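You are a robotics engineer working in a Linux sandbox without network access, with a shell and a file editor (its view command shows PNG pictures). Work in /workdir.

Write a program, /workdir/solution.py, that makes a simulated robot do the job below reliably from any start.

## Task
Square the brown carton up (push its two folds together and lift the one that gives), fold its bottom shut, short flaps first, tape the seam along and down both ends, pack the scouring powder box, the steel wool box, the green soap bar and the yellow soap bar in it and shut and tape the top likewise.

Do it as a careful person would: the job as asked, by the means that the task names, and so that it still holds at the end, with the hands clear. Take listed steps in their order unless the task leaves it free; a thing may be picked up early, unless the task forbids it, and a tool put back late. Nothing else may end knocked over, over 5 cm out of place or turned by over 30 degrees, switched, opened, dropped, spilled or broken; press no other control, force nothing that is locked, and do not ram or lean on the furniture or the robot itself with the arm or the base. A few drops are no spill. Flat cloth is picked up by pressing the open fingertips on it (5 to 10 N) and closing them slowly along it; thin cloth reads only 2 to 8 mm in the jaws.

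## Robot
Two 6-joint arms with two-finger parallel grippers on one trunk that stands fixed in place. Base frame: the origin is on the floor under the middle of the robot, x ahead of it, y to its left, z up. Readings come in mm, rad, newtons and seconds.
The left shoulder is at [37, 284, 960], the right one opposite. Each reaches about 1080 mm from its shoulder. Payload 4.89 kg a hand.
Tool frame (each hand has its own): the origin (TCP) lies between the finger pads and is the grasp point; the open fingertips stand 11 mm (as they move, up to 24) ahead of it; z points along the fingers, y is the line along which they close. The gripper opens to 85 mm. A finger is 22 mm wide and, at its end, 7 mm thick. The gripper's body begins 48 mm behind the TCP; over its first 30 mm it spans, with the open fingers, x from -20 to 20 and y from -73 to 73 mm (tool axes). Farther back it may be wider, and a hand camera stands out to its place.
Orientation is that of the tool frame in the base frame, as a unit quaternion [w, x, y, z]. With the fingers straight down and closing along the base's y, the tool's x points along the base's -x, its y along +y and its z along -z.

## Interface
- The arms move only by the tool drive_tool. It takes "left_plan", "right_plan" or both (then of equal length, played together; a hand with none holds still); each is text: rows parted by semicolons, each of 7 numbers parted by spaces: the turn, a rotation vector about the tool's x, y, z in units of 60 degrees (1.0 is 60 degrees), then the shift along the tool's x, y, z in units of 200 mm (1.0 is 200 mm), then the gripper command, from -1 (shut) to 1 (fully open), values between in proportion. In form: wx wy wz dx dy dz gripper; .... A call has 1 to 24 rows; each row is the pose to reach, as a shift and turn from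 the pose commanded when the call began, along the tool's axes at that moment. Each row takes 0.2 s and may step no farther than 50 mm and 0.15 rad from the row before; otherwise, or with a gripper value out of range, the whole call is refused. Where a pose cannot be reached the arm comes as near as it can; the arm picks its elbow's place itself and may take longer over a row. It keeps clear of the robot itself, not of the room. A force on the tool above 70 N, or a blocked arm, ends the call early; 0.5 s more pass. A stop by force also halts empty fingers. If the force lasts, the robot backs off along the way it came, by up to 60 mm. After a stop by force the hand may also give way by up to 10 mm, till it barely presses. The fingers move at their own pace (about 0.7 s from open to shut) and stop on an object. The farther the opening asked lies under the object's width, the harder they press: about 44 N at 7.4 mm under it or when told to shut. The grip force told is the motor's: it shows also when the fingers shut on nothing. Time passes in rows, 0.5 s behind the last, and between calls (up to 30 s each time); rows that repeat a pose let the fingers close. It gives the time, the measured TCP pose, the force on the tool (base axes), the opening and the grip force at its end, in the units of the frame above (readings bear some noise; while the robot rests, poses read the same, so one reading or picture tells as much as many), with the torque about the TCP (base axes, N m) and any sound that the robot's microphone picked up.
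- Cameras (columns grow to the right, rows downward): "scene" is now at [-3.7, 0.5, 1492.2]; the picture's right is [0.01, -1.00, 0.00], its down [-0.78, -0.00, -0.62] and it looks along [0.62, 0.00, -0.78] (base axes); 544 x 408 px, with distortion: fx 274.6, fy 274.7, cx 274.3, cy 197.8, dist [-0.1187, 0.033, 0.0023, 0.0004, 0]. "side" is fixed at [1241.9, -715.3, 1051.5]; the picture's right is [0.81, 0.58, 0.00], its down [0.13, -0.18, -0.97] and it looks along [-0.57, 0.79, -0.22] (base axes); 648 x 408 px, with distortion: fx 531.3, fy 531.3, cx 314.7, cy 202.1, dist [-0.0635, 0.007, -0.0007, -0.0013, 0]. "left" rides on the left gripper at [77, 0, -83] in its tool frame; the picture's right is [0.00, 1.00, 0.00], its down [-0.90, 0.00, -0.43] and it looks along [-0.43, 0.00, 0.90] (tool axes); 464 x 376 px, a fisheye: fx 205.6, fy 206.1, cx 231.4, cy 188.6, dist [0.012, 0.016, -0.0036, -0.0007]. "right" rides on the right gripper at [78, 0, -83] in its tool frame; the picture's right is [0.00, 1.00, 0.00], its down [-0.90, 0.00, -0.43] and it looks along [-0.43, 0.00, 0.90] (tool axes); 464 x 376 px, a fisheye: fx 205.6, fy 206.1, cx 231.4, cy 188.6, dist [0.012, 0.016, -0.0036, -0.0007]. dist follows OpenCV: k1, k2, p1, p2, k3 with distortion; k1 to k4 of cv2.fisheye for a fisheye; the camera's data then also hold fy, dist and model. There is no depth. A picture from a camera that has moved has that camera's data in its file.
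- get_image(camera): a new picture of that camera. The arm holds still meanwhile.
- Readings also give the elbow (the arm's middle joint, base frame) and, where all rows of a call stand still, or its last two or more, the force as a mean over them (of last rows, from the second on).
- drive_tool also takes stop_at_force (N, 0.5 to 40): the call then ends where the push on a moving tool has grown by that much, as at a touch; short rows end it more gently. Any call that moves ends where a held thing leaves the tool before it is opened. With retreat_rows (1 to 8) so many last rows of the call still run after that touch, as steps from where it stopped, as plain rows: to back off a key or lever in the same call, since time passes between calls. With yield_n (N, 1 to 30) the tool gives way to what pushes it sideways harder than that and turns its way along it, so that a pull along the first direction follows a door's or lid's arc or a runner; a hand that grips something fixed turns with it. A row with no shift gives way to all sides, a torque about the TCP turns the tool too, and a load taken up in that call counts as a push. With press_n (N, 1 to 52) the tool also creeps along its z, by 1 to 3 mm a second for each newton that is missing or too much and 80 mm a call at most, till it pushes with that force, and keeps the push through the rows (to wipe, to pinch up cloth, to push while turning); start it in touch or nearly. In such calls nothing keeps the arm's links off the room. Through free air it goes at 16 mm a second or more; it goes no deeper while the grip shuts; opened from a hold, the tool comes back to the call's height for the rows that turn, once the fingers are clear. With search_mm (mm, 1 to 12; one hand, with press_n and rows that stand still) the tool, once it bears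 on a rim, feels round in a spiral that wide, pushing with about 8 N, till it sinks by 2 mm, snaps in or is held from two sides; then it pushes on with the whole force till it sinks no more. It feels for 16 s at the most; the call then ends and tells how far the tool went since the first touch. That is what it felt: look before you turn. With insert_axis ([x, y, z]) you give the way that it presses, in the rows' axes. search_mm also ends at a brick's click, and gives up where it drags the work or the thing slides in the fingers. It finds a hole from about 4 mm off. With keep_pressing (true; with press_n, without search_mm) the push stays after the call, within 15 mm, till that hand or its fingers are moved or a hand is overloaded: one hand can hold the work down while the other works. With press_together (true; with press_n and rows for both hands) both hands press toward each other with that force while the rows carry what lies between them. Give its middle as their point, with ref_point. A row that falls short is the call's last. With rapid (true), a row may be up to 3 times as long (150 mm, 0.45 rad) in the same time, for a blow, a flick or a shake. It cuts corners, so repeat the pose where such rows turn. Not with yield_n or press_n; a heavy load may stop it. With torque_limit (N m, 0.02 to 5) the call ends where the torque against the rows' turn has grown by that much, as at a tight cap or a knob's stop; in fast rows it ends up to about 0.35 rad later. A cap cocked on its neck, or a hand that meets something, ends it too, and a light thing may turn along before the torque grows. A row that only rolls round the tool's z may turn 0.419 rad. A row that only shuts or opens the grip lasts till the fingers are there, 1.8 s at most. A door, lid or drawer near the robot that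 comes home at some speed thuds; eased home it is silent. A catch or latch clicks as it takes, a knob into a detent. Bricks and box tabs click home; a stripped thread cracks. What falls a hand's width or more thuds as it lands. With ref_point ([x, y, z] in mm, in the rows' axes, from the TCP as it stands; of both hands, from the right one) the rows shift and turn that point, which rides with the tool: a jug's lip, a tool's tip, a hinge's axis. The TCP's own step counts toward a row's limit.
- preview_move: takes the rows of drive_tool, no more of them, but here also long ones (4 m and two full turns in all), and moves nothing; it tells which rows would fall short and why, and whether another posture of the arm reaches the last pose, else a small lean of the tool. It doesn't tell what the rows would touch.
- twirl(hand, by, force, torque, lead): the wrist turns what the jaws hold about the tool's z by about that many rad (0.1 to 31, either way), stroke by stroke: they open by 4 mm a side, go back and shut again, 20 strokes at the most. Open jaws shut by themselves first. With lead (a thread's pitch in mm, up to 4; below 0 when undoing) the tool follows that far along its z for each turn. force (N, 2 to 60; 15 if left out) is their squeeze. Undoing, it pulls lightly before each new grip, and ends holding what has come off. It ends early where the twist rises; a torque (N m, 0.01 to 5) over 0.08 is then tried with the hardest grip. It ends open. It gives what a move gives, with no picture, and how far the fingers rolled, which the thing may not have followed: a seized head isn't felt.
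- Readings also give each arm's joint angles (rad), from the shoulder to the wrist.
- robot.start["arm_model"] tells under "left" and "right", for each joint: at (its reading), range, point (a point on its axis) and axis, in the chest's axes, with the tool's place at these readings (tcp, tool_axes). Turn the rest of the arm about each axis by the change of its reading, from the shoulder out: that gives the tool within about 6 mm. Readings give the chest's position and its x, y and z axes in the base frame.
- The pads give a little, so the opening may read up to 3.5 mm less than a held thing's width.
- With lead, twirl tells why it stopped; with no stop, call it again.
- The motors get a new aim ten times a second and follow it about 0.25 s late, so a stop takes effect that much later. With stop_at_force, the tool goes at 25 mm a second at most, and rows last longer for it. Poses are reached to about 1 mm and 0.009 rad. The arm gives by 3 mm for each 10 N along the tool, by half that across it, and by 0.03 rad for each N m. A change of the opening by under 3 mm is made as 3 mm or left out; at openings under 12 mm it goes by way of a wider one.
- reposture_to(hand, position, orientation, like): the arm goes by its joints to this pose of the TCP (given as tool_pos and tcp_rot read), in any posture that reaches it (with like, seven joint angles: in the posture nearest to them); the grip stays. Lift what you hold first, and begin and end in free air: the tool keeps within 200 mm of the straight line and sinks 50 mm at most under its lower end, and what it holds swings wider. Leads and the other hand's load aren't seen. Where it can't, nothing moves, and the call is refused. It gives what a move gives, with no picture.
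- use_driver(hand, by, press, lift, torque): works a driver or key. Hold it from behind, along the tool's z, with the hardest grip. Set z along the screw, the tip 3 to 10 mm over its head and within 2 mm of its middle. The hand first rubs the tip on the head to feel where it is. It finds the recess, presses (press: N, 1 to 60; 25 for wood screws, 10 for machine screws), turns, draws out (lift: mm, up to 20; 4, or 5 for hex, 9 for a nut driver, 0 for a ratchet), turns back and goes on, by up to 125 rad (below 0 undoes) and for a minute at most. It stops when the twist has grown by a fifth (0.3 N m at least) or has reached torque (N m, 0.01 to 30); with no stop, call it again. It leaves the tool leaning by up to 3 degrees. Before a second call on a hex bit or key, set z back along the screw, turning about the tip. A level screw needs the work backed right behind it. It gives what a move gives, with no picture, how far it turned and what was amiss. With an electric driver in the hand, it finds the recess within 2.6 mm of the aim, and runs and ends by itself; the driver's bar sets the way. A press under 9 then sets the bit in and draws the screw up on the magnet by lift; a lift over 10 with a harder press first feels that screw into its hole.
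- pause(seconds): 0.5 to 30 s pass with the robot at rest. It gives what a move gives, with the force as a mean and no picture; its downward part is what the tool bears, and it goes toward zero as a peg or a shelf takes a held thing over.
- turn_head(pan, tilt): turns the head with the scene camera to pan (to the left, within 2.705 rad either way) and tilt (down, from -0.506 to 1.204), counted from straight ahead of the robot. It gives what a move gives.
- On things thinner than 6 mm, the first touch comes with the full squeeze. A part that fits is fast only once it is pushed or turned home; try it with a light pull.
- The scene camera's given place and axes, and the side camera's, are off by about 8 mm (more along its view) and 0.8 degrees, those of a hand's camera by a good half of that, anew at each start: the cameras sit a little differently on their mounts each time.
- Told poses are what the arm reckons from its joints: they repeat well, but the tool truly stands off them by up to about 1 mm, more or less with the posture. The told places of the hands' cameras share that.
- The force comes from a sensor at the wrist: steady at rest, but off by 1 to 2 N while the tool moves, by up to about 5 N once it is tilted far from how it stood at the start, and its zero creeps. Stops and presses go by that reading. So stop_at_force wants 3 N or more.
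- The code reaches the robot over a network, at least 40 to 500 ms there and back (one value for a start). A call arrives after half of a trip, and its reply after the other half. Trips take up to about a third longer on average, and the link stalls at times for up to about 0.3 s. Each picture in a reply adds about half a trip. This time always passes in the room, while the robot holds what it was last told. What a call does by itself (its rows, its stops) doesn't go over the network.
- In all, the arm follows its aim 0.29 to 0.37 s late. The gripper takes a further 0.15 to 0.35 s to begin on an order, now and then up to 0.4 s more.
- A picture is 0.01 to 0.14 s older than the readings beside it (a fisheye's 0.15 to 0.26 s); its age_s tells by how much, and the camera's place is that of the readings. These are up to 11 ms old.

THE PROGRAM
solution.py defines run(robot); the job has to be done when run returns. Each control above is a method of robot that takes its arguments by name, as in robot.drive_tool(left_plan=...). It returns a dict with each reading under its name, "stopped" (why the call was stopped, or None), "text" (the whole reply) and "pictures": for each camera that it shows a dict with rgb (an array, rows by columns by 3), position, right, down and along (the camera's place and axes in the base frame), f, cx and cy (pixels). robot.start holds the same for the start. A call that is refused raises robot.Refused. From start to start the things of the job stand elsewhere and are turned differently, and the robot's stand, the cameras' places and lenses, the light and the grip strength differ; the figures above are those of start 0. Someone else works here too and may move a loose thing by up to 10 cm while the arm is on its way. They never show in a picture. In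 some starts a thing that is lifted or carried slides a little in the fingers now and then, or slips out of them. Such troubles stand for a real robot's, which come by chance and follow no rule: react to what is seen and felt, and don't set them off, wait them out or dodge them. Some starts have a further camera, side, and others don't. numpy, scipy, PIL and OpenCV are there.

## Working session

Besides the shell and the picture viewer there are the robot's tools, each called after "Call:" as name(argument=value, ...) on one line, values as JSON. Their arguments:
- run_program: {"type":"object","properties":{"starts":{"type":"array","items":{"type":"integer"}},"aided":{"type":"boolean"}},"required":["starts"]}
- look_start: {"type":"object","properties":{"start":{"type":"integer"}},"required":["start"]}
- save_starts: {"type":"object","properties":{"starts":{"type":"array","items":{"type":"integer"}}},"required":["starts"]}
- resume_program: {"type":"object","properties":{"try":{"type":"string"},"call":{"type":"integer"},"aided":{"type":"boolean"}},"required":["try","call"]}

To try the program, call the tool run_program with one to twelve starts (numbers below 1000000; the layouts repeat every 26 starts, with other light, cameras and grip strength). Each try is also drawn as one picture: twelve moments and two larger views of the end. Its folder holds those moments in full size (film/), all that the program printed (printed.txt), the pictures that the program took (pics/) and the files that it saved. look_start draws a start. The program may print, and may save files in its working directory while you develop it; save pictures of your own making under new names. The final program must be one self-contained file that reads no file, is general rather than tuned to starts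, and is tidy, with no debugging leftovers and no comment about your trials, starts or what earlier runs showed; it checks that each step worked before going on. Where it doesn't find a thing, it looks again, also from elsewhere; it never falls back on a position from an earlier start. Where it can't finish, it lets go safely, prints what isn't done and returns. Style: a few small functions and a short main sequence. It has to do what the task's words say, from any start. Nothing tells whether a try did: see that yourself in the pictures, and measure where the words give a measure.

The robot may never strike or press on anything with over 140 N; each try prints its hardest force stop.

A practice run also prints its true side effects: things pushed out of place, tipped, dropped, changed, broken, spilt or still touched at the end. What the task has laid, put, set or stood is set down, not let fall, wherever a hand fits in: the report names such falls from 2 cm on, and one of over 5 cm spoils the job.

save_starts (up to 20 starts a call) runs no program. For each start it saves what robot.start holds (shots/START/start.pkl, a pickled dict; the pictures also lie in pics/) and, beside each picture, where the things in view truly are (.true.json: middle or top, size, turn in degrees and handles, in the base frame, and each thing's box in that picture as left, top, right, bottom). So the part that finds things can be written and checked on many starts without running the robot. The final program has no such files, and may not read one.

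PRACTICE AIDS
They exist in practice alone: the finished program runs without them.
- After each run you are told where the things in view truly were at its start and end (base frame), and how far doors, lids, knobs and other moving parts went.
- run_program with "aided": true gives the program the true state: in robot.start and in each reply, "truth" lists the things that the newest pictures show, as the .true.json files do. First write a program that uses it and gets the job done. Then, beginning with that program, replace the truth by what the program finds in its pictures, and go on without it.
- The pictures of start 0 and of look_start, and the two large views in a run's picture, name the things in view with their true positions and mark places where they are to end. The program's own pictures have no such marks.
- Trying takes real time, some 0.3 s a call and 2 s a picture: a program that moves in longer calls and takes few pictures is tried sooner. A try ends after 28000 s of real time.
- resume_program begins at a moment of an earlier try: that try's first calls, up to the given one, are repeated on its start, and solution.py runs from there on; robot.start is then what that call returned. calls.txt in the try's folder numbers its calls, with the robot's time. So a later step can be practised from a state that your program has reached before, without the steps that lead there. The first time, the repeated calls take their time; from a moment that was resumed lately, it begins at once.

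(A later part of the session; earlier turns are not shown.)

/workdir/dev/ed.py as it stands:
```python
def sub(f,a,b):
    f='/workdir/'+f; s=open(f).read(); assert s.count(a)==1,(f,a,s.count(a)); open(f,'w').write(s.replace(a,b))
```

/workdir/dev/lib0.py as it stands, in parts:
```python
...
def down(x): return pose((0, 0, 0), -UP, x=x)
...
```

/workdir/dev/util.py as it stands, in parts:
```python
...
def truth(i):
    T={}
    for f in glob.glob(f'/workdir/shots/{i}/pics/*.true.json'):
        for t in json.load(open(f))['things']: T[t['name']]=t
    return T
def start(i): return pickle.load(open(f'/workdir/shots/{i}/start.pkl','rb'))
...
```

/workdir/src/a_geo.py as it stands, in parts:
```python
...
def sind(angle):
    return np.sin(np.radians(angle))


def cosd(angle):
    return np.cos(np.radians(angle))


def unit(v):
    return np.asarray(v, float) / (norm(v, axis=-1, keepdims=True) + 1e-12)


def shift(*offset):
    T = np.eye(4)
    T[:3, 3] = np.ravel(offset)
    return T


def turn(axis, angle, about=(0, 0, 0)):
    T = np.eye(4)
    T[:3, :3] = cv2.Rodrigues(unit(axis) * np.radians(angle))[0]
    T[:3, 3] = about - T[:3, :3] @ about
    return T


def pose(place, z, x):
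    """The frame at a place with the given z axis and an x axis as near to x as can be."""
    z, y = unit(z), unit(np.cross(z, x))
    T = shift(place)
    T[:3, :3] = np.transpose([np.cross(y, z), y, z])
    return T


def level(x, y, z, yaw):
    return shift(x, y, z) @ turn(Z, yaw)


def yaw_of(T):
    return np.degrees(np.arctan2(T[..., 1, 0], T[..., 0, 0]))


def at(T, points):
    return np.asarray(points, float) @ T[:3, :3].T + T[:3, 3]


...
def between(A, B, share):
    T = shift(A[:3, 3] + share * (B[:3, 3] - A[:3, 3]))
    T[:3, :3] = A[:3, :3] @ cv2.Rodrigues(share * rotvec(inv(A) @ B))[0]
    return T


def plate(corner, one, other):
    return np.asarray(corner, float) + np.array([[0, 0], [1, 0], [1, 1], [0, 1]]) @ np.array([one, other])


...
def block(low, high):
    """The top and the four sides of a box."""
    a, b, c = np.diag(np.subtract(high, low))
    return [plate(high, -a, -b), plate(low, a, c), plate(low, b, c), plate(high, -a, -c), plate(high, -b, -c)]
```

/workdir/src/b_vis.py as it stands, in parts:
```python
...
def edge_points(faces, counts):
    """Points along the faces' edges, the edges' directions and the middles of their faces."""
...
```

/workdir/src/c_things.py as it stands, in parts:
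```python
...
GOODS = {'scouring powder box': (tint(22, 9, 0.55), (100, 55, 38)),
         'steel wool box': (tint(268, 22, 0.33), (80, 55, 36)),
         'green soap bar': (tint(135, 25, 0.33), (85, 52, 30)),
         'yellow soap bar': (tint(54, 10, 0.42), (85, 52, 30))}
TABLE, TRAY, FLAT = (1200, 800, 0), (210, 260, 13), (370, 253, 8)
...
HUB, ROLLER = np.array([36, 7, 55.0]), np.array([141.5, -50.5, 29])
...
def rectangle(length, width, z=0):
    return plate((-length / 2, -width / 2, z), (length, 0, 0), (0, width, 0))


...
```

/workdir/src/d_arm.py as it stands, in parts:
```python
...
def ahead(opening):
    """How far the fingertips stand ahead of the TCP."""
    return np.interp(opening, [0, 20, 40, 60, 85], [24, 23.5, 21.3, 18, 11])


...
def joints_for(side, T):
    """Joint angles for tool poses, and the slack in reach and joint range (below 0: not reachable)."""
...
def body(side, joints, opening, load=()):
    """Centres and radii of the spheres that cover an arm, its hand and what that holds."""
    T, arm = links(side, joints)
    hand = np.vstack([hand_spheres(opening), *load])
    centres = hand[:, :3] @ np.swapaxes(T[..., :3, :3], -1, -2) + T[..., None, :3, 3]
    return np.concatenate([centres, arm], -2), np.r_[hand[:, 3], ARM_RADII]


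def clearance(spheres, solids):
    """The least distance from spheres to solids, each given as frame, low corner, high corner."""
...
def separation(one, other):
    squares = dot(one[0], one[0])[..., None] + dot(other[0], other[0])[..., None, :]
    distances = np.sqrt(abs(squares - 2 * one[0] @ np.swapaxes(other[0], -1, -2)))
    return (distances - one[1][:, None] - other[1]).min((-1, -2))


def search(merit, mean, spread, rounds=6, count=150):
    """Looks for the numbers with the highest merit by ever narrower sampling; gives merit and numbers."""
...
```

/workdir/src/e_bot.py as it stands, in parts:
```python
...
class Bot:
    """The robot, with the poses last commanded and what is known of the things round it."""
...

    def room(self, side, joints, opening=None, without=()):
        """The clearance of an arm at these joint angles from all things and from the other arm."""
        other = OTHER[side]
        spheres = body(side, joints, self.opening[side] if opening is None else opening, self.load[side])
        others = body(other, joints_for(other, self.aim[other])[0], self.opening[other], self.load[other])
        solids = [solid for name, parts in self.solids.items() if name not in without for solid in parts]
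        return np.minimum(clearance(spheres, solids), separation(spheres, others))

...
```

View /workdir/tmp/a.png

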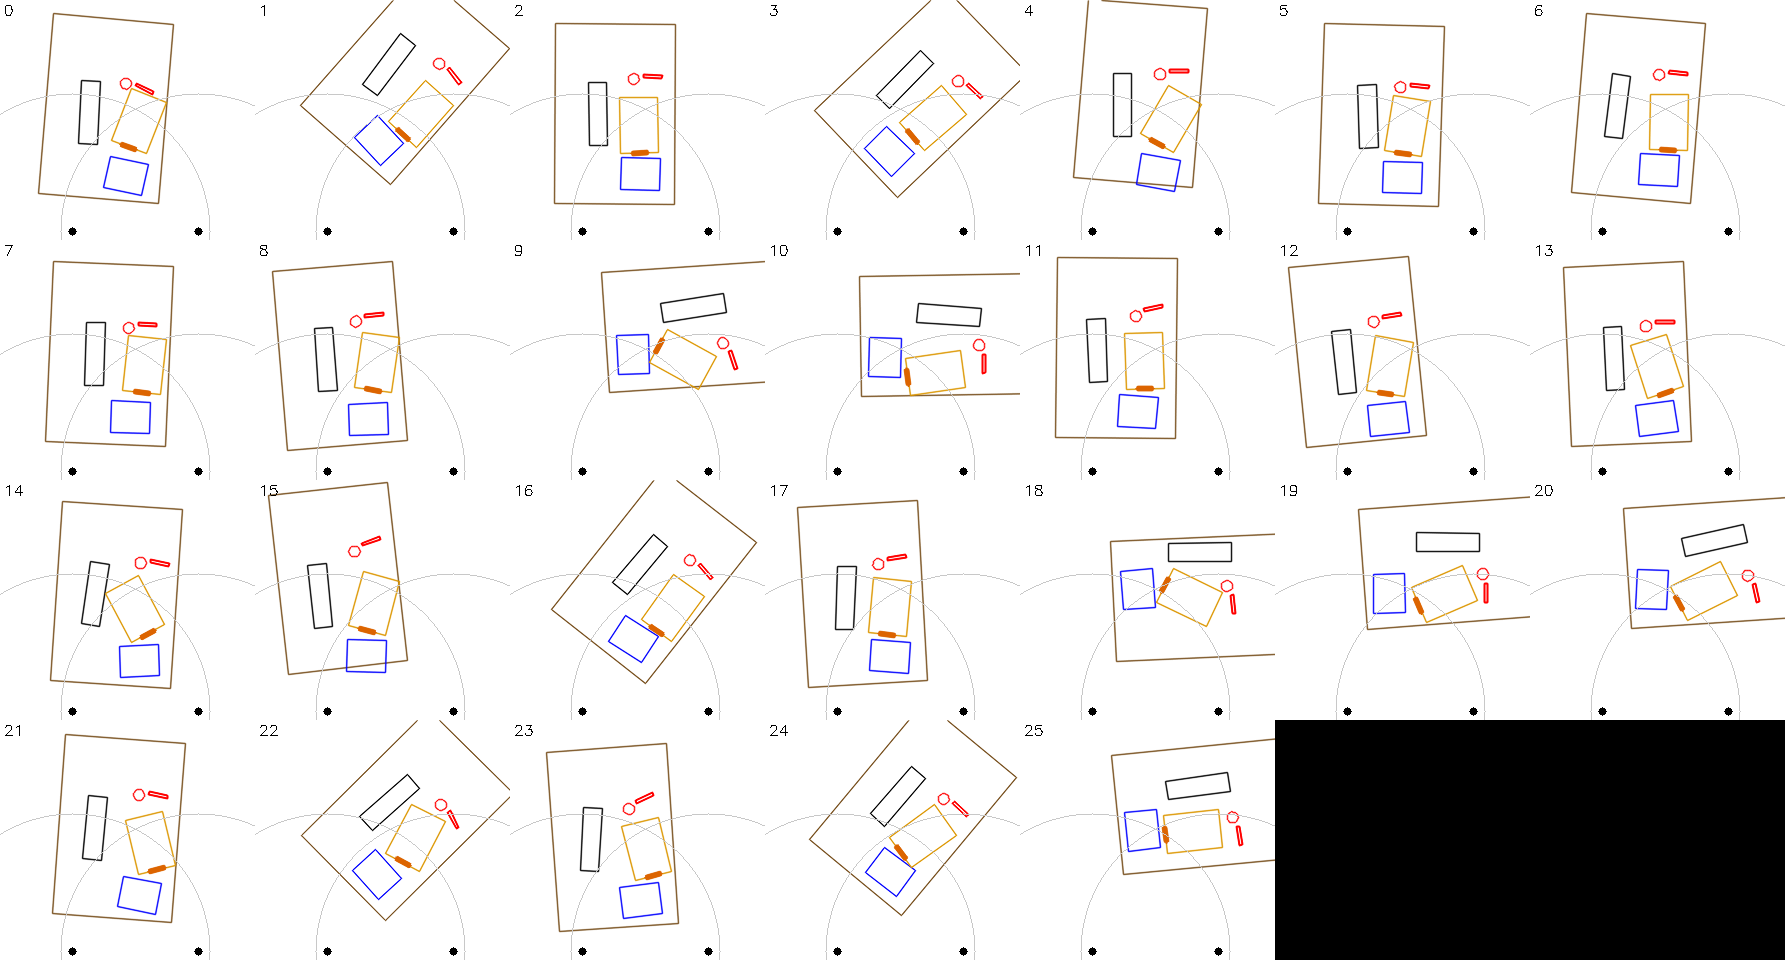

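```bash
cd /workdir && cat > src/f_poses.py <<'E'
# ---------------------------------------------------------------- how the hands stand in each step
#
# A stance is a tool pose with an opening. A beat holds the stances of the hands at one moment.
# Squaring is told in the frame of fold A: the folds A, B and C lie at x = 0, 220 and 370.
# Folding and taping are told in the frame of the rim: between the long flaps' creases, x along the seam.

OUTSIDE = np.array([114, 79, 52.5])
WALL, FLAP = 101, 76
GRASP = shift(-42, -19, 29) @ turn(Y, -30) @ pose((0, 0, 0), -Z, X)
GUN_LOAD = np.c_[at(inv(GRASP), [(36, 7, 29), (120, -40, 29), (-90, -19, 29), (-135, -19, 29)]), [58, 40, 22, 22]]


def leaning(toward, angle):
    """Where the fingers point when the hand leans toward a side."""
    return -Z * cosd(angle) - toward * sind(angle)


def tips_on(place, normal, z, x, opening):
    """The stance in which both fingertips just touch a surface."""
    T = pose(place, z, x)
    return shift(11 * abs(T[:3, 0] @ normal) * normal) @ T @ shift(0, 0, -ahead(opening)), opening


def pressing(place, toward, lean, opening):
    return tips_on(place, Z, leaning(toward, lean), toward, opening)


def behind_fold(lean):
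    return pose((-3, 0, 1.5 + 22 * sind(lean)), leaning(-X, lean), -X) @ shift(11, 0, -ahead(40)), 40


def against_fold(x, z, lean=0):
    return pose((x, 0, z), leaning(-X, lean), X) @ shift(11, 0, 10 - ahead(40)), 40


def lifting_fold(angle, ease=0):
    """Follows fold C when the end wall has risen by an angle, pushing it toward fold A."""
    fold = np.array([220 + 150 * cosd(angle), 150 * sind(angle)])
    x, z = fold + unit(fold) * (ease + np.interp(angle, [7, 12, 20, 40, 90], [-19, -13, -8, -3, 3]))
    return against_fold(x, z + np.interp(angle, [30, 90], [4.5, -0.5]), np.degrees(np.arctan2(*fold[::-1])) - 3)


def pushing_wall(angle):
    reach, drop = (150, 15) if angle < 90 else (135, 0)
    return against_fold(220 + reach * cosd(angle) + 4 * sind(angle), 14 + reach * sind(angle) - drop - min(0, 4 * cosd(angle)))


def pinning_flap():
    return pressing((110, -106, 4), -Y, 42, 40)


def on_flap(outward, angle, reach):
    """A point of the outer face of the flap on one side, and that face's normal."""
    crease = outward * (112, 77, 0) - 4 * abs(outward[0]) * Z
    normal = outward * cosd(angle) + Z * sind(angle)
    return crease + reach * (Z * cosd(angle) - outward * sind(angle)) + 2 * normal, normal


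def folding(outward, angle, reach, opening):
    return tips_on(*on_flap(outward, angle, reach), leaning(outward, 35), outward, opening)


def hooking_flap(angle):
    """The open hand stands over the far short flap and folds it with the inside of one finger."""
    place = on_flap(X, angle, 43)[0] - 22 * Y
    return pose(place, leaning(X, np.interp(angle, [0, 60], [10, 0])), -Y) @ shift(0, 42.5, -ahead(85)), 85


def spanning_flaps(z=-2):
    return pressing((0, -22, z), -Y, 0, 85)


def pinching_flap(angle):
    return turn(X, angle, (0, 77, 0)) @ pose((-97, 77, 55), leaning(-X, 55), -X), 40


def straddling_seam(z=2):
    return pressing((-65, 0, z), -X, 20, 75)


def beside_seam(z=2):
    return pressing((0, 52, z), Y, 40, 60)


def rolling(x, z, pitch):
    """The gun stands over the seam with its roller's axis at x, z and its head pitched down."""
    return pose((x, 0, z), -Y, (cosd(pitch), 0, -sind(pitch))) @ shift(-ROLLER) @ GRASP, 0


def hugging(normal, place, swing, cone, out=0):
    """Both fingertips on a wall, in the carton's own frame; the hand lies on a cone round the wall's normal."""
    z = -normal * cosd(cone) + (Z * cosd(swing) + np.cross(normal, Z) * sind(swing)) * sind(cone)
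    return tips_on(place + normal * (OUTSIDE + out), normal, z, normal, 60)


SQUARING = ([{L: behind_fold(0), R: against_fold(385, 12)}, {L: behind_fold(15), R: lifting_fold(72)}]
            + [{L: pinning_flap(), R: pushing_wall(angle)} for angle in (20, 80, 135)])
FOLDING = ([{L: folding(-X, angle, 43, 30), R: hooking_flap(angle)} for angle in (-25, 90)]
           + [{L: stance, R: spanning_flaps()} for stance in (pinching_flap(0), pinching_flap(55), folding(Y, 10, 55, 60))]
           + [{L: folding(Y, 90, 55, 60), R: stance} for stance in (spanning_flaps(100), folding(-Y, -25, 55, 40))]
           + [{L: straddling_seam(60), R: folding(-Y, 90, 55, 40)}])
TAPING = ([{L: straddling_seam(), R: rolling(*place)} for place in ((140, -67, 93), (126, 20, 93), (60, 12, 90))]
          + [{L: beside_seam(), R: rolling(*place)} for place in ((0, 12, 75), (-132, 3, 30), (-122, -67, 25), (-170, -40, 54))])


E
cat > src/g_plan.py <<'E'
# ---------------------------------------------------------------- choosing where to work


def levels(rows, z):
    """Level frames at a height for rows of x, y and yaw."""
    frames = np.tile(shift(0, 0, z), (len(rows), 1, 1))
    frames[:, :2, 3] = rows[:, :2]
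    frames[:, :3, :3] = Rotation.from_rotvec(np.radians(rows[:, 2:3]) * Z).as_matrix()
    return frames


def least(margins):
    """A soft minimum, so that the second tightest margin counts too."""
    return -12 * np.logaddexp.reduce(np.array(margins) / -12)


def beat_margins(bot, frames, beats, without):
    """The spare reach and room, in mm, for beats told in each of the frames."""
    margins = []
    for beat in beats:
        arms = []
        for side, (T, opening) in beat.items():
            joints, slack = joints_for(side, frames @ T)
            centres, radii = body(side, joints, opening, [GUN_LOAD] if opening == 0 else ())
            margins += [slack, clearance((centres, radii), bot.obstacles('table', *without)),
                        clearance((centres[..., 8:, :], radii[8:]), bot.solids['table'])]
            arms.append((centres, radii))
        if len(arms) == 2:
            margins.append(separation(*arms))
    return margins


def stand_margins(bot, frames, outline, footing, without):
    """How far an outline keeps from other things, and how far its footing lies within the table."""
    def placed(points, frames):
        return points @ np.swapaxes(frames[:, :3, :3], 1, 2) + frames[:, None, :3, 3]

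    rim = edge_points(outline, [6] * sum(map(len, outline)))[0]
    feet = placed(footing, inv(bot.solids['table'][0][0]) @ frames)
    return [clearance((placed(rim, frames), 0), bot.obstacles('table', *without)),
            (np.divide(TABLE, 2) - abs(feet))[..., :2].min((1, 2))]


E
python3 - <<'E'
exec(open('/workdir/dev/ed.py').read())
sub('src/e_bot.py',"""    def room(self, side, joints, opening=None, without=()):""","""    def obstacles(self, *without):
        return [solid for name, parts in self.solids.items() if name not in without for solid in parts]

    def room(self, side, joints, opening=None, without=()):""")
sub('src/e_bot.py',"""        solids = [solid for name, parts in self.solids.items() if name not in without for solid in parts]
        return np.minimum(clearance(spheres, solids), separation(spheres, others))""","""        return np.minimum(clearance(spheres, self.obstacles(*without)), separation(spheres, others))""")
E
cat > dev/world.py <<'E'
exec(open('/workdir/dev/dv.py').read())
W=pickle.load(open('/workdir/tmp/worlds.pkl','rb'))
class Fake:
    def __init__(s,i): s.start=start(i)
def world(i):
    w=dict(W[i]); T=truth(i); bot=Bot(Fake(i)); tb=w['table']; z=tb[2,3]
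    if (inv(tb)@w['leaflet'])[1,1]<0: tb=tb@turn(Z,180)
    p=at(inv(tb),w['tray'][:3,3])[:2]-(152-600,236-400)
    if norm(p)>45: tb=tb@shift(*p,0)
    w['table']=tb; bot.table=z
    bot.solids={'table':[(tb,(-600,-400,-60),(600,400,0))],
      'back':[(tb,(-600,110,0),(600,400,80)),(tb,(-1500,420,-700),(1500,600,1500))],
      'leaflet':[(w['leaflet']@turn(X,-25),(-210,0,0),(210,100,297))],
      'tray':[(w['tray'],(-105,-130,0),(105,130,15))],
      'gun':[(w['gun'],(-20,-62,0),(154,62,58)),(w['gun'],(-153,-30,0),(-20,-8,46))]}
    for n,(_,s) in GOODS.items():
        t=T[n]; h=np.array(t['size'])/2
        w[n]=level(*t['centre'][:2],z+4,t['yaw']+(90 if h[0]<h[1] else 0)); bot.solids[n]=[(w[n],(-s[0]/2,-s[1]/2,0),(s[0]/2,s[1]/2,s[2]))]
    return bot,w
def xy(F): return '(%4.0f %4.0f %4.0f)'%(F[0,3],F[1,3],yaw_of(F))
def names(beats,tag=''):
    out=[]
    for k,b in enumerate(beats):
        for s in b: out+=[f'{tag}{k}{s[0]}{x}' for x in('reach','obst','tab')]
        if len(b)==2: out.append(f'{tag}{k}sep')
    return out
def tight(m,nm,k=5):
    m=np.array(m)[:,0]; return ' '.join('%s=%.0f'%(nm[j],m[j]) for j in np.argsort(m)[:k])
E
cat > tmp/p1.py <<'E'
exec(open('/workdir/dev/world.py').read())
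print(truth(0)['scouring powder box'])
for i in range(26):
    bot,w=world(i); z=bot.table; t=time.time()
    def m1(rows):
        F=levels(rows,z); return beat_margins(bot,F,SQUARING,())+stand_margins(bot,F,[plate((0,-127,4),(370,0,0),(0,254,0))],plate((0,-115,0),(200,0,0),(0,180,0)),())
    f=w['flat']; s,r=search(lambda r:least(m1(r)),[f[0,3],f[1,3],yaw_of(f)],[60,60,25],8)
    print(i,xy(f),'F',r.round(),'%.0f'%s,tight(m1(r[None]),names(SQUARING)+['out','foot']))
    def m2(rows,h=177):
        G=levels(rows,z); return beat_margins(bot,G@shift(0,0,h),FOLDING+TAPING,('gun',))+stand_margins(bot,G,[rectangle(228,158,4)],rectangle(228,158),())
    c=at(f,(150,0,0))
    for h in (177,103):
        s,r=search(lambda r:least(m2(r,h)),[c[0],c[1],-25],[60,60,25],8)
        print('    G',r.round(),'%.0f'%s,tight(m2(r[None],h),names(FOLDING,'f')+names(TAPING,'t')+['out','foot'],7),'%.1fs'%(time.time()-t))
E
python3 tmp/p1.py
```

```text
{'name': 'scouring powder box', 'centre': [392.0, 129.0, 761.0], 'size': [55.0, 100.0, 38.0], 'yaw': -12.0, 'tilt': 0, 'foot_top_z': [742.0, 780.0], 'box': [155, 45, 222, 93]}
0 ( 620   40  -21) F [594.  38. -35.] 1 foot=20 out=22 1lobst=25 0lobst=31 4ltab=34
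    G [710.  -8. -30.] -1 f7sep=6 t3sep=16 f1sep=30 f5sep=35 f3sep=41 f4sep=49 f2sep=57 1.5s
    G [755. -59. -23.] -9 f7sep=6 t5rtab=15 t3sep=16 t0rtab=17 foot=26 f3lobst=28 f1sep=30 2.6s
1 ( 704  -85  -42) F [766. -71. -64.] 9 foot=26 1lobst=26 out=39 0lobst=40 4ltab=43
    G [ 773. -169.  -15.] -7 f7sep=6 out=16 t3sep=16 foot=21 f0rreach=22 f1sep=30 f5sep=35 1.5s
    G [ 787. -174.  -12.] -10 f7sep=6 t5rtab=15 t3sep=16 t0rtab=17 foot=23 f0rreach=27 t5robst=28 2.6s
2 ( 581   34    1) F [637.  21. -40.] -3 foot=13 3ltab=21 2ltab=21 4ltab=21 out=25
    G [724. -21. -29.] -1 f7sep=6 t3sep=16 f1sep=30 f5sep=35 f3sep=41 out=47 f4sep=49 1.6s
    G [736. -61. -23.] -8 f7sep=6 t5rtab=15 t3sep=16 t0rtab=17 f3lobst=26 f1sep=30 foot=32 2.8s
3 ( 690  -81  -49) F [ 676. -102.  -64.] 16 1lobst=31 foot=33 0lobst=45 out=47 4ltab=47
    G [ 748. -169.  -15.] -2 f7sep=6 t3sep=16 f1sep=30 f5sep=35 f3sep=41 out=43 t5rreach=45 1.6s
    G [ 762. -195.   -8.] -8 f7sep=6 t5rtab=15 t3sep=16 t0rtab=17 f1sep=30 t5rreach=32 f0sep=34 2.7s
4 ( 645  -14  -30) F [640. -43. -42.] -0 foot=18 3ltab=23 2ltab=23 4ltab=23 1lobst=26
    G [726. -90. -23.] -1 f7sep=6 t3sep=16 f1sep=30 f5sep=35 f3sep=41 f4sep=49 out=55 1.6s
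    G [ 729. -137.  -29.] -10 f7sep=6 t5rtab=15 t3sep=16 t0rtab=17 foot=25 f3lobst=26 f1sep=30 2.7s
5 ( 577   48   -9) F [613.  23. -37.] 1 foot=16 1lobst=27 3ltab=27 4ltab=27 2ltab=27
    G [708. -10. -30.] -1 f7sep=6 t3sep=16 f1sep=30 f5sep=35 f3sep=41 f4sep=49 out=57 1.6s
    G [710. -54. -33.] -10 f7sep=6 t5rtab=15 f3lobst=15 t3sep=16 t0rtab=17 foot=26 f1sep=30 2.7s
6 ( 600  -22   -1) F [712.  51. -58.] -3 3ltab=12 4ltab=12 2ltab=12 foot=40 3lobst=52
    G [736. -52. -26.] -2 f7sep=6 t3sep=16 f1sep=30 f5sep=35 out=39 f0rreach=40 f3sep=41 1.6s
    G [764. -69. -23.] -8 f7sep=6 t5rtab=15 t3sep=16 t0rtab=17 f3lobst=26 f1sep=30 f5sep=35 2.7s
7 ( 583  -44   -6) F [613.   5. -37.] 2 foot=18 1lobst=26 3ltab=28 4ltab=28 2ltab=28
    G [710. -28. -29.] -1 f7sep=6 t3sep=16 f1sep=30 f5sep=35 f3sep=41 f4sep=49 f2sep=57 1.5s
    G [713. -83. -27.] -10 f7sep=6 t5rtab=15 t3sep=16 t0rtab=17 foot=22 f3lobst=25 f1sep=30 2.6s
8 ( 600  114   -8) F [639. 185. -52.] -3 3ltab=12 4ltab=12 2ltab=12 foot=36 out=44
    G [685.  99. -33.] -2 f7sep=6 t3sep=16 f1sep=30 f5sep=35 f0rreach=40 f3sep=41 out=41 1.6s
    G [703.  71. -21.] -9 f7sep=6 t5rtab=15 t3sep=16 t0rtab=17 f3lobst=24 foot=27 f1sep=30 2.7s
9 ( 892  -92 -119) F [ 799.  -95. -104.] 8 foot=23 0lreach=29 out=29 1lobst=31 0lobst=34
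    G [ 763. -166.  -14.] -5 f7sep=6 t3sep=16 foot=21 f0rreach=26 f1sep=30 f5sep=35 out=40 1.5s
    G [ 775. -174.  -11.] -8 f7sep=6 t5rtab=15 t3sep=16 t0rtab=17 t5rreach=30 f1sep=30 foot=34 2.6s
10 ( 688  -51  -82) F [752. -80. -99.] 18 1lobst=31 foot=42 out=45 0lobst=47 0robst=51
    G [ 740. -156.  -16.] -2 f7sep=6 t3sep=16 f1sep=30 f5sep=35 f3sep=41 foot=45 f0rreach=47 1.6s
    G [ 767. -155.  -11.] -7 f7sep=6 t5rtab=15 t3sep=16 t0rtab=17 t5rreach=27 f1sep=30 f5sep=35 2.7s
11 ( 609   64    2) F [693. 129. -58.] -3 3ltab=12 4ltab=12 2ltab=12 foot=40 out=47
    G [723.  33. -33.] -2 f7sep=6 t3sep=16 f1sep=30 f5sep=35 out=37 f0rreach=38 f3sep=41 1.5s
    G [743.  15. -27.] -8 f7sep=6 t5rtab=15 t3sep=16 t0rtab=17 f3lobst=23 f1sep=30 f5sep=35 2.6s
12 ( 575  163   -9) F [640. 195. -53.] -4 3ltab=12 4ltab=12 2ltab=12 foot=37 out=39
    G [684. 105. -33.] -2 f7sep=6 t3sep=16 f1sep=30 f5sep=35 f0rreach=35 out=36 foot=40 1.5s
    G [703.  86. -25.] -10 f7sep=6 t5rtab=15 f3lobst=15 t3sep=16 t0rtab=17 foot=27 f1sep=30 2.7s
13 ( 582   -5   18) F [615.  70. -38.] -3 foot=13 3ltab=21 2ltab=21 4ltab=21 out=23
    G [702.  40. -33.] -1 f7sep=6 t3sep=16 f1sep=30 f5sep=35 f3sep=41 f4sep=49 out=53 1.5s
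    G [705.  -2. -29.] -10 f7sep=6 t5rtab=15 f3lobst=16 t3sep=16 t0rtab=17 foot=28 f1sep=30 2.5s
14 ( 576  -88   28) F [605. -33. -37.] 4 foot=22 3ltab=28 2ltab=28 4ltab=28 1lobst=36
    G [700. -45. -28.] -1 f7sep=6 t3sep=16 f1sep=30 f5sep=35 f3sep=41 f4sep=49 f2sep=57 1.4s
    G [ 693. -100.  -29.] -9 f7sep=6 t5rtab=15 t3sep=16 t0rtab=17 f3lobst=18 f1sep=30 f5sep=35 2.5s
15 ( 599  154  -15) F [647. 197. -53.] -5 3ltab=12 4ltab=12 2ltab=12 foot=23 out=32
    G [690. 111. -32.] -4 f7sep=6 t3sep=16 f0rreach=27 out=28 foot=30 f1sep=30 f5sep=35 1.4s
    G [704. 108. -29.] -11 f7sep=6 f3lobst=14 t5rtab=15 t3sep=16 t0rtab=17 t5robst=25 t6robst=26 2.4s
16 ( 597  -76  -36) F [656. -70. -56.] 13 1lobst=31 foot=34 0lobst=37 out=39 4ltab=46
    G [ 738. -133.  -20.] -1 f7sep=6 t3sep=16 f1sep=30 f5sep=35 f3sep=41 out=48 f4sep=49 1.5s
    G [ 764. -181.   -8.] -8 f7sep=6 t5rtab=15 t3sep=16 t0rtab=17 t5rreach=29 f1sep=30 f0sep=34 2.5s
17 ( 570   86   -6) F [655. 100. -50.] -3 3ltab=12 4ltab=12 2ltab=12 foot=33 out=47
    G [707.  28. -32.] -1 f7sep=6 t3sep=16 f1sep=30 f5sep=35 f3sep=41 out=48 f0rreach=49 1.5s
    G [727. -12. -18.] -8 f7sep=6 t5rtab=15 t3sep=16 t0rtab=17 f3lobst=28 f1sep=30 foot=31 2.6s
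18 ( 899  -65 -116) F [ 833.  -54. -108.] -3 foot=12 out=14 0lreach=21 1lobst=23 0lobst=26
    G [ 783. -160.  -14.] -12 foot=4 f7sep=6 f0rreach=7 t3sep=16 f1sep=30 f5sep=35 t1rreach=36 1.6s
    G [ 792. -153.  -13.] -10 f7sep=6 foot=14 t5rtab=15 t3sep=16 t0rtab=17 f0rreach=17 f1sep=30 2.8s
19 ( 765  -60  -67) F [816. -35. -97.] 16 1lobst=32 foot=35 0lobst=41 out=45 0robst=47
    G [ 779. -149.  -15.] -9 f7sep=6 foot=8 f0rreach=11 t3sep=16 f1sep=30 f5sep=35 f3sep=41 1.6s
    G [ 789. -135.  -15.] -9 f7sep=6 t5rtab=15 t3sep=16 t0rtab=17 foot=18 f0rreach=20 f1sep=30 2.7s
20 ( 780  -95  -64) F [789. -83. -88.] 16 1lobst=31 foot=37 0robst=41 0lobst=41 0lreach=47
    G [ 777. -156.  -14.] -10 f7sep=6 foot=8 f0rreach=11 t3sep=16 f1sep=30 f5sep=35 f4lreach=40 1.6s
    G [ 787. -156.  -13.] -9 f7sep=6 t5rtab=15 t3sep=16 t0rtab=17 foot=18 f0rreach=22 f1sep=30 2.8s
21 ( 603 -147   14) F [620. -44. -39.] 1 foot=21 1lobst=25 3ltab=25 4ltab=25 2ltab=25
    G [720. -80. -25.] -1 f7sep=6 t3sep=16 f1sep=30 f5sep=35 f3sep=41 f4sep=49 f2sep=57 1.5s
    G [ 771. -127.  -18.] -8 f7sep=6 t5rtab=15 t3sep=16 t0rtab=17 t5rreach=28 f1sep=30 f3lobst=34 2.7s
22 ( 652  -84  -28) F [639. -75. -58.] 11 0robst=27 1lobst=31 0lobst=34 foot=37 out=38
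    G [ 733. -150.  -18.] -1 f7sep=6 t3sep=16 f1sep=30 f5sep=35 f3sep=41 f4sep=49 out=50 1.6s
    G [ 767. -158.  -11.] -7 f7sep=6 t5rtab=15 t3sep=16 t0rtab=17 t5rreach=28 f1sep=30 f5sep=35 2.8s
23 ( 561  -57   14) F [601.  28. -34.] -1 foot=15 3ltab=23 2ltab=23 4ltab=23 out=28
    G [698.  12. -32.] -1 f7sep=6 t3sep=16 f1sep=30 f5sep=35 f3sep=41 f4sep=49 f2sep=57 1.6s
    G [730. -42. -12.] -8 f7sep=6 t5rtab=15 t3sep=16 t0rtab=17 f1sep=30 t5rreach=32 f3lobst=34 2.7s
24 ( 716   -4  -54) F [697. -81. -61.] 9 foot=25 out=31 1lobst=31 0robst=33 0lobst=36
    G [ 750. -171.  -16.] -3 f7sep=6 t3sep=16 f1sep=30 f5sep=35 out=35 f3sep=41 f0rreach=43 1.7s
    G [ 770. -188.  -10.] -8 f7sep=6 t5rtab=15 t3sep=16 t0rtab=17 t5rreach=30 f1sep=30 f5sep=35 2.8s
25 ( 837  -68  -84) F [797. -83. -89.] 1 out=17 foot=21 0robst=23 1lobst=23 0lobst=26
    G [ 786. -160.  -14.] -14 foot=0 f0rreach=4 f7sep=6 t3sep=16 f1sep=30 f4lreach=33 t1rreach=33 1.6s
    G [ 796. -161.  -13.] -12 f7sep=6 foot=10 t5rtab=15 f0rreach=15 t3sep=16 t0rtab=17 f1sep=30 2.7s
```

```bash
cd /workdir && cat > tmp/p2.py <<'E'
exec(open('/workdir/dev/world.py').read())
import os
def spots(i):
    bot,w=world(i); z=bot.table
    def m1(rows):
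        F=levels(rows,z); return beat_margins(bot,F,SQUARING,())+stand_margins(bot,F,[plate((0,-127,4),(370,0,0),(0,254,0))],plate((0,-115,0),(200,0,0),(0,180,0)),())
    f=w['flat']; s,r=search(lambda r:least(m1(r)),[f[0,3],f[1,3],yaw_of(f)],[60,60,25],8); out=[levels(r[None],z)[0]]
    def m2(rows,h=177):
        G=levels(rows,z); return beat_margins(bot,G@shift(0,0,h),FOLDING+TAPING,('gun',))+stand_margins(bot,G,[rectangle(228,158,4)],rectangle(228,158),())
    c=at(f,(150,0,0))
    for h in (177,103):
        s,r=search(lambda r:least(m2(r,h)),[c[0],c[1],-25],[60,60,25],8); out.append(levels(r[None],z)[0])
    return out
if not os.path.exists('tmp/spots.pkl'): pickle.dump([spots(i) for i in range(26)],open('tmp/spots.pkl','wb'))
S=pickle.load(open('tmp/spots.pkl','rb'))
GRID=list(itertools.product(range(-180,180,10),range(20,76,5)))
CACHE={}
def hugs(n,p):
    k=(*n,*p)
    if k not in CACHE: CACHE[k]=np.array([hugging(n,np.array(p,float),s,c)[0] for s,c in GRID])
    return CACHE[k]
def way(A,B,low,high,z,n=5):
    corners=np.array(list(itertools.product(*zip(low,high))))
    return [shift(0,0,z+(12 if 0<s<1 else 0)-at(T,corners)[:,2].min())@T for s in np.linspace(0,1,n) for T in [between(A,B,s)]]
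def hand(bot,side,n,p,wy,low,high):
    H=hugs(n,p); T=np.array([K@H for K in wy]+[K@shift(25*n)@H for K in (wy[0],wy[-1])])
    j,sl=joints_for(side,T); c,r=body(side,j,60)
    jump=abs(np.diff(j[:len(wy)],axis=0)).max((0,2))
    m=np.array([sl.min(0),clearance((c,r),bot.obstacles()).min(0),clearance((c[0,:,8:],r[8:]),[(wy[0],low,high)])+15,(1.0-jump)*200])
    k=least(m).argmax(); return m[:,k],GRID[k]
def study(bot,A,B,axes,places,low,high):
    wy=way(A,B,low,high,bot.table); best=None
    for n in axes:
        for p in places:
            a=hand(bot,L,n,p,wy,low,high); b=hand(bot,R,-n,p,wy,low,high); s=least(np.r_[a[0],b[0]])
            if best is None or s>best[0]: best=(s,n,p,a,b)
    s,n,p,a,b=best; return '%4.0f n%s p%s L%s%s R%s%s'%(s,n.astype(int),p,a[0].astype(int),a[1],b[0].astype(int),b[1])
if __name__=='__main__':
  for i in range(26):
    bot,w=world(i); F,G,G2=S[i]; t=time.time()
    A=F@shift(110,0,79)@turn(X,-90); B=G@shift(0,0,126.5)@turn(X,180)
    print(i,xy(F),xy(G),study(bot,A,B,[-X],[(0,v,w_) for v in(-50,0) for w_ in(-30,0,30)],(-114,-79,-126.5),(114,79,126.5)),'%.1f'%(time.time()-t))
E
python3 tmp/p2.py
```

```text
0 ( 594   38  -35) ( 710   -8  -30)  -17 n[-1  0  0] p(0, -50, 30) L[111  59  55 122](40, 50) R[  7  34 -13  13](20, 75) 1.3
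1 ( 766  -71  -64) ( 773 -169  -15)  -25 n[-1  0  0] p(0, 0, 30) L[186  34  45 105](50, 50) R[-12  -5 -13   7](10, 75) 0.9
2 ( 637   21  -40) ( 724  -21  -29)  -15 n[-1  0  0] p(0, -50, 30) L[116  57  55 130](40, 50) R[ 18  34 -13  16](20, 75) 0.9
3 ( 676 -102  -64) ( 748 -169  -15)  -22 n[-1  0  0] p(0, 0, 30) L[188  36  45 108](50, 50) R[ 11  -5 -13  -1](10, 75) 0.9
4 ( 640  -43  -42) ( 726  -90  -23)  -24 n[-1  0  0] p(0, -50, 30) L[140  61  50 131](40, 55) R[ -1  34 -13 -13](20, 75) 0.9
5 ( 613   23  -37) ( 708  -10  -30)  -16 n[-1  0  0] p(0, -50, 30) L[111  38  59 128](40, 45) R[ 12  34 -13  15](20, 75) 0.9
6 ( 712   51  -58) ( 736  -52  -26)   -8 n[-1  0  0] p(0, -50, -30) L[100  71  55 132](50, 50) R[ 1 34 18  1](20, 75) 0.9
7 ( 613    5  -37) ( 710  -28  -29)  -18 n[-1  0  0] p(0, -50, 30) L[117  52  55 124](40, 50) R[  5  34 -13   7](20, 75) 0.9
8 ( 639  185  -52) ( 685   99  -33)    3 n[-1  0  0] p(0, -50, -30) L[80 44 50 83](40, 55) R[10 34 18 36](20, 75) 0.9
9 ( 799  -95 -104) ( 763 -166  -14)  -27 n[-1  0  0] p(0, 0, 30) L[124  47  43  64](60, 55) R[-16  -5 -13   0](10, 75) 0.9
10 ( 752  -80  -99) ( 740 -156  -16)  -21 n[-1  0  0] p(0, 0, 30) L[123  43  50  69](60, 50) R[ -5   7 -13   3](0, 75) 0.9
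11 ( 693  129  -58) ( 723   33  -33)    2 n[-1  0  0] p(0, -50, -30) L[ 68  56  59 115](50, 45) R[ 9 34 18 30](20, 75) 0.9
12 ( 640  195  -53) ( 684  105  -33)    5 n[-1  0  0] p(0, -50, -30) L[87 47 41 72](30, 60) R[13 34 18 37](20, 75) 0.9
13 ( 615   70  -38) ( 702   40  -33)   -9 n[-1  0  0] p(0, 0, -30) L[ 75  29  45 121](50, 50) R[ 8 11 23  0](0, 75) 0.9
14 ( 605  -33  -37) ( 700  -45  -28)  -15 n[-1  0  0] p(0, 0, 0) L[ 66  45  43 121](60, 55) R[-6 20 -5 38](-10, 75) 1.0
15 ( 647  197  -53) ( 690  111  -32)    7 n[-1  0  0] p(0, -50, -30) L[79 59 50 80](40, 55) R[17 34 18 38](20, 75) 0.9
16 ( 656  -70  -56) ( 738 -133  -20)  -22 n[-1  0  0] p(0, 0, 30) L[157  35  45 117](50, 50) R[ 20  -5 -13  -3](10, 75) 0.9
17 ( 655  100  -50) ( 707   28  -32)   -1 n[-1  0  0] p(0, -50, 30) L[102  40  55 119](40, 50) R[20 36  9 13](20, 65) 0.9
18 ( 833  -54 -108) ( 783 -160  -14)  -34 n[-1  0  0] p(0, 0, 30) L[109  44  43  54](60, 55) R[-26 -15 -13   0](20, 75) 0.9
19 ( 816  -35  -97) ( 779 -149  -15)  -30 n[-1  0  0] p(0, 0, 30) L[124  48  43  65](60, 55) R[-22  -5 -13   0](10, 75) 0.9
20 ( 789  -83  -88) ( 777 -156  -14)  -30 n[-1  0  0] p(0, 0, 30) L[145  43  50  81](60, 50) R[-22  -5 -13   0](10, 75) 0.9
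21 ( 620  -44  -39) ( 720  -80  -25)  -23 n[-1  0  0] p(0, 0, 30) L[116  37  36 129](50, 55) R[-14  20 -13  26](-10, 75) 0.9
22 ( 639  -75  -58) ( 733 -150  -18)  -25 n[-1  0  0] p(0, 0, 30) L[171  33  45 114](50, 50) R[  7  -5 -13 -13](10, 75) 0.9
23 ( 601   28  -34) ( 698   12  -32)  -16 n[-1  0  0] p(0, -50, 30) L[105  59  55 119](40, 50) R[ 11  34 -13  20](20, 75) 0.9
24 ( 697  -81  -61) ( 750 -171  -16)  -21 n[-1  0  0] p(0, 0, 30) L[187  34  45 109](50, 50) R[ 10  -5 -13   3](10, 75) 0.9
25 ( 797  -83  -89) ( 786 -160  -14)  -31 n[-1  0  0] p(0, 0, 30) L[143  42  50  80](60, 50) R[-11 -21 -13  -4](20, 75) 0.9
```

```bash
cd /workdir && python3 - <<'E'
exec(open('/workdir/dev/ed.py').read())
sub('src/f_poses.py','''def hugging(normal, place, swing, cone, out=0):''','''def hugging(normal, aside, swing, cone):''')
sub('src/f_poses.py','''    return tips_on(place + normal * (OUTSIDE + out), normal, z, normal, 60)
''','''    return tips_on(normal * OUTSIDE + aside * abs(np.cross(normal, Z)), normal, z, normal, 40)


HUGS = {tuple(normal): np.array([[hugging(normal, aside, swing, cone)[0] for swing in range(0, 360, 10)
                                  for cone in range(30, 71, 10)] for aside in (-35, 0, 35)])
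        for normal in (X, -X, Y, -Y)}
''')
sub('src/f_poses.py','''}


SQUARING''','''}
SQUARING''')
E
cat >> src/g_plan.py <<'E'
def rested(frame, extent, height):
    """The frame of the carton, raised or lowered till its lowest corner is at a height."""
    return shift(0, 0, height - at(frame, list(itertools.product(*zip(*extent))))[:, 2].min()) @ frame


def carry_way(start, goal, extent, table, steps):
    return [start, *(rested(between(start, goal, s), extent, table + 10) for s in np.linspace(0, 1, steps)), goal]


def hug_merits(bot, side, normal, way, extent):
    """For all hugs of a wall, how well an arm can come to it, follow the carton's way and leave again."""
    frames = np.array([way[0] @ shift(25 * normal), *way[1:-1], way[-1] @ shift(25 * normal)])
    joints, slack = joints_for(side, frames[:, None, None] @ HUGS[tuple(normal)])
    merits = least([slack.min(0), 200 * (1 - abs(np.diff(joints, axis=0)).max((0, 3)))])
    near = merits > -10
    if near.any():
        centres, radii = body(side, joints[:, near], 40)
        merits[near] = least([merits[near], clearance((centres, radii), bot.obstacles('carton')).min(0),
                              clearance((centres[1, :, 8:], radii[8:]), [(way[1], *extent)]) + 10])
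    return np.where(near, merits, merits - 200)


def best_hug(bot, start, goal, extent):
    """The best way for both hands to carry the carton between them: its merit and each hand's wall and pose."""
    way, options = carry_way(start, goal, extent, bot.table, 5), [(-1000, None)]
    edges = edge_points(block(*extent), [5] * 20)[0]
    passage = clearance((np.vstack([at(T, edges) for T in way[2:]]), 0), bot.obstacles('table', 'carton'))
    for normal in (X, -X, Y, -Y):
        if all(abs(T[2, :3] @ normal) < 0.3 and T[1, :3] @ normal > 0 for T in way):
            walls = {L: normal, R: -normal}
            merits = {side: hug_merits(bot, side, wall, way, extent) for side, wall in walls.items()}
            options += [(least([passage, *(merits[side][i].max() for side in walls)]),
                         {side: (wall, HUGS[tuple(wall)][i, merits[side][i].argmax()]) for side, wall in walls.items()})
                        for i in range(3)]
    return max(options, key=lambda option: option[0])


E
cat > tmp/p3.py <<'E'
exec(open('/workdir/dev/world.py').read())
S=pickle.load(open('tmp/spots.pkl','rb'))
OPEN=((-114,-79,-126.5),(114,79,126.5)); SHUT=((-114,-79,-52.5),(114,79,126.5))
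def via(bot,A,B,M,ext,sp=35):
    def one(r):
        V=rested(shift(r[0],r[1],0)@turn(Z,r[2],M[:3,3])@M,ext,bot.table)
        feet=at(inv(bot.solids['table'][0][0])@V,list(itertools.product(*zip(*ext))))
        return [best_hug(bot,A,V,ext)[0],best_hug(bot,V,B,ext)[0],(np.divide(TABLE,2)-abs(feet))[:,:2].min()+10]
    s,r=search(lambda rows:np.array([least(one(r)) for r in rows]),[0,0,0],[35,35,sp],3,30)
    return '%4.0f %s %s'%(s,r.round(),np.round(one(r)))
for i in map(int,sys.argv[1:]):
    bot,w=world(i); F,G,G2=S[i]; t=time.time()
    A=F@shift(110,0,79)@turn(X,-90); B=G@shift(0,0,126.5)@turn(X,180); C=G2@shift(0,0,52.5)@turn(Z,180)
    print(i,xy(F),xy(G),'direct %.0f'%best_hug(bot,A,B,OPEN)[0],via(bot,A,B,turn(Z,-45,B[:3,3])@B,OPEN),'%.1f'%(time.time()-t))
    for a in (90,-90): print('     ',a,via(bot,B,C,B@turn(Y,a),SHUT,20),'%.1f'%(time.time()-t))
E
python3 tmp/p3.py 0 1 4 6 9 13 15 18 21 25
```

```text
0 ( 594   38  -35) ( 710   -8  -30) direct -214   13 [-26. -26. -18.] [23. 21. 50.] 14.1
      90   -8 [-48.   6.  47.] [  1.   0. 104.] 27.0
      -90  -13 [ 33. -52.  43.] [ 18. -11.  32.] 37.2
1 ( 766  -71  -64) ( 773 -169  -15) direct -231   -3 [ 8. -6. -8.] [ 4.  9. 31.] 16.4
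      90   -5 [-39.   7.  25.] [-1. 10. 42.] 26.9
      -90   -5 [-3. 35. 46.] [11. -0. 31.] 35.9
4 ( 640  -43  -42) ( 726  -90  -23) direct -224    2 [-27. -29. -22.] [17.  6. 50.] 12.8
      90  -10 [-69. -19.  49.] [-2. -0. 81.] 24.9
      -90  -28 [ 54. -28.  44.] [ -0. -26.  51.] 36.6
6 ( 712   51  -58) ( 736  -52  -26) direct -16   10 [ -7.  35. -12.] [24. 15. 85.] 14.7
      90  -10 [-52. -36.  52.] [-5.  3. 44.] 25.6
      -90  -17 [ 33. -27.  40.] [ 20. -16.  38.] 35.6
9 ( 799  -95 -104) ( 763 -166  -14) direct -1000    5 [-37. -32. -21.] [18. 12. 32.] 15.9
      90    7 [-71.   0.  20.] [25. 12. 38.] 27.2
      -90    5 [23. -1. 15.] [32.  6. 56.] 38.0
13 ( 615   70  -38) ( 702   40  -33) direct -15   15 [-41. -48.  -7.] [24. 25. 44.] 16.7
      90  -13 [-35.  28.  45.] [ -9.   0. 149.] 28.1
      -90   -8 [  7. -50.  53.] [ 4. -2. 44.] 38.7
15 ( 647  197  -53) ( 690  111  -32) direct -3   12 [-15.  -9.  -7.] [23. 18. 51.] 20.6
      90   -1 [-40.  30.   6.] [10.  4. 72.] 30.3
      -90    1 [-1. 14. 27.] [17.  5. 99.] 39.7
18 ( 833  -54 -108) ( 783 -160  -14) direct -1000    6 [-21. -31. -18.] [17. 18. 23.] 13.7
      90    7 [-53.  30.  20.] [27. 10. 37.] 23.9
      -90    4 [29.  9. 29.] [24.  8. 34.] 33.1
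21 ( 620  -44  -39) ( 720  -80  -25) direct -216    7 [-40. -14. -28.] [23. 11. 75.] 13.8
      90   -9 [-80. -22.  48.] [ 1. -3. 88.] 26.7
      -90  -21 [ 53. -17.  51.] [ -2. -18.  66.] 39.0
25 ( 797  -83  -89) ( 786 -160  -14) direct -249    3 [-19. -41. -15.] [15. 14. 23.] 16.0
      90    3 [-58.   2.  20.] [19.  8. 33.] 26.4
      -90    3 [27.  2. 19.] [30.  4. 44.] 35.8
```

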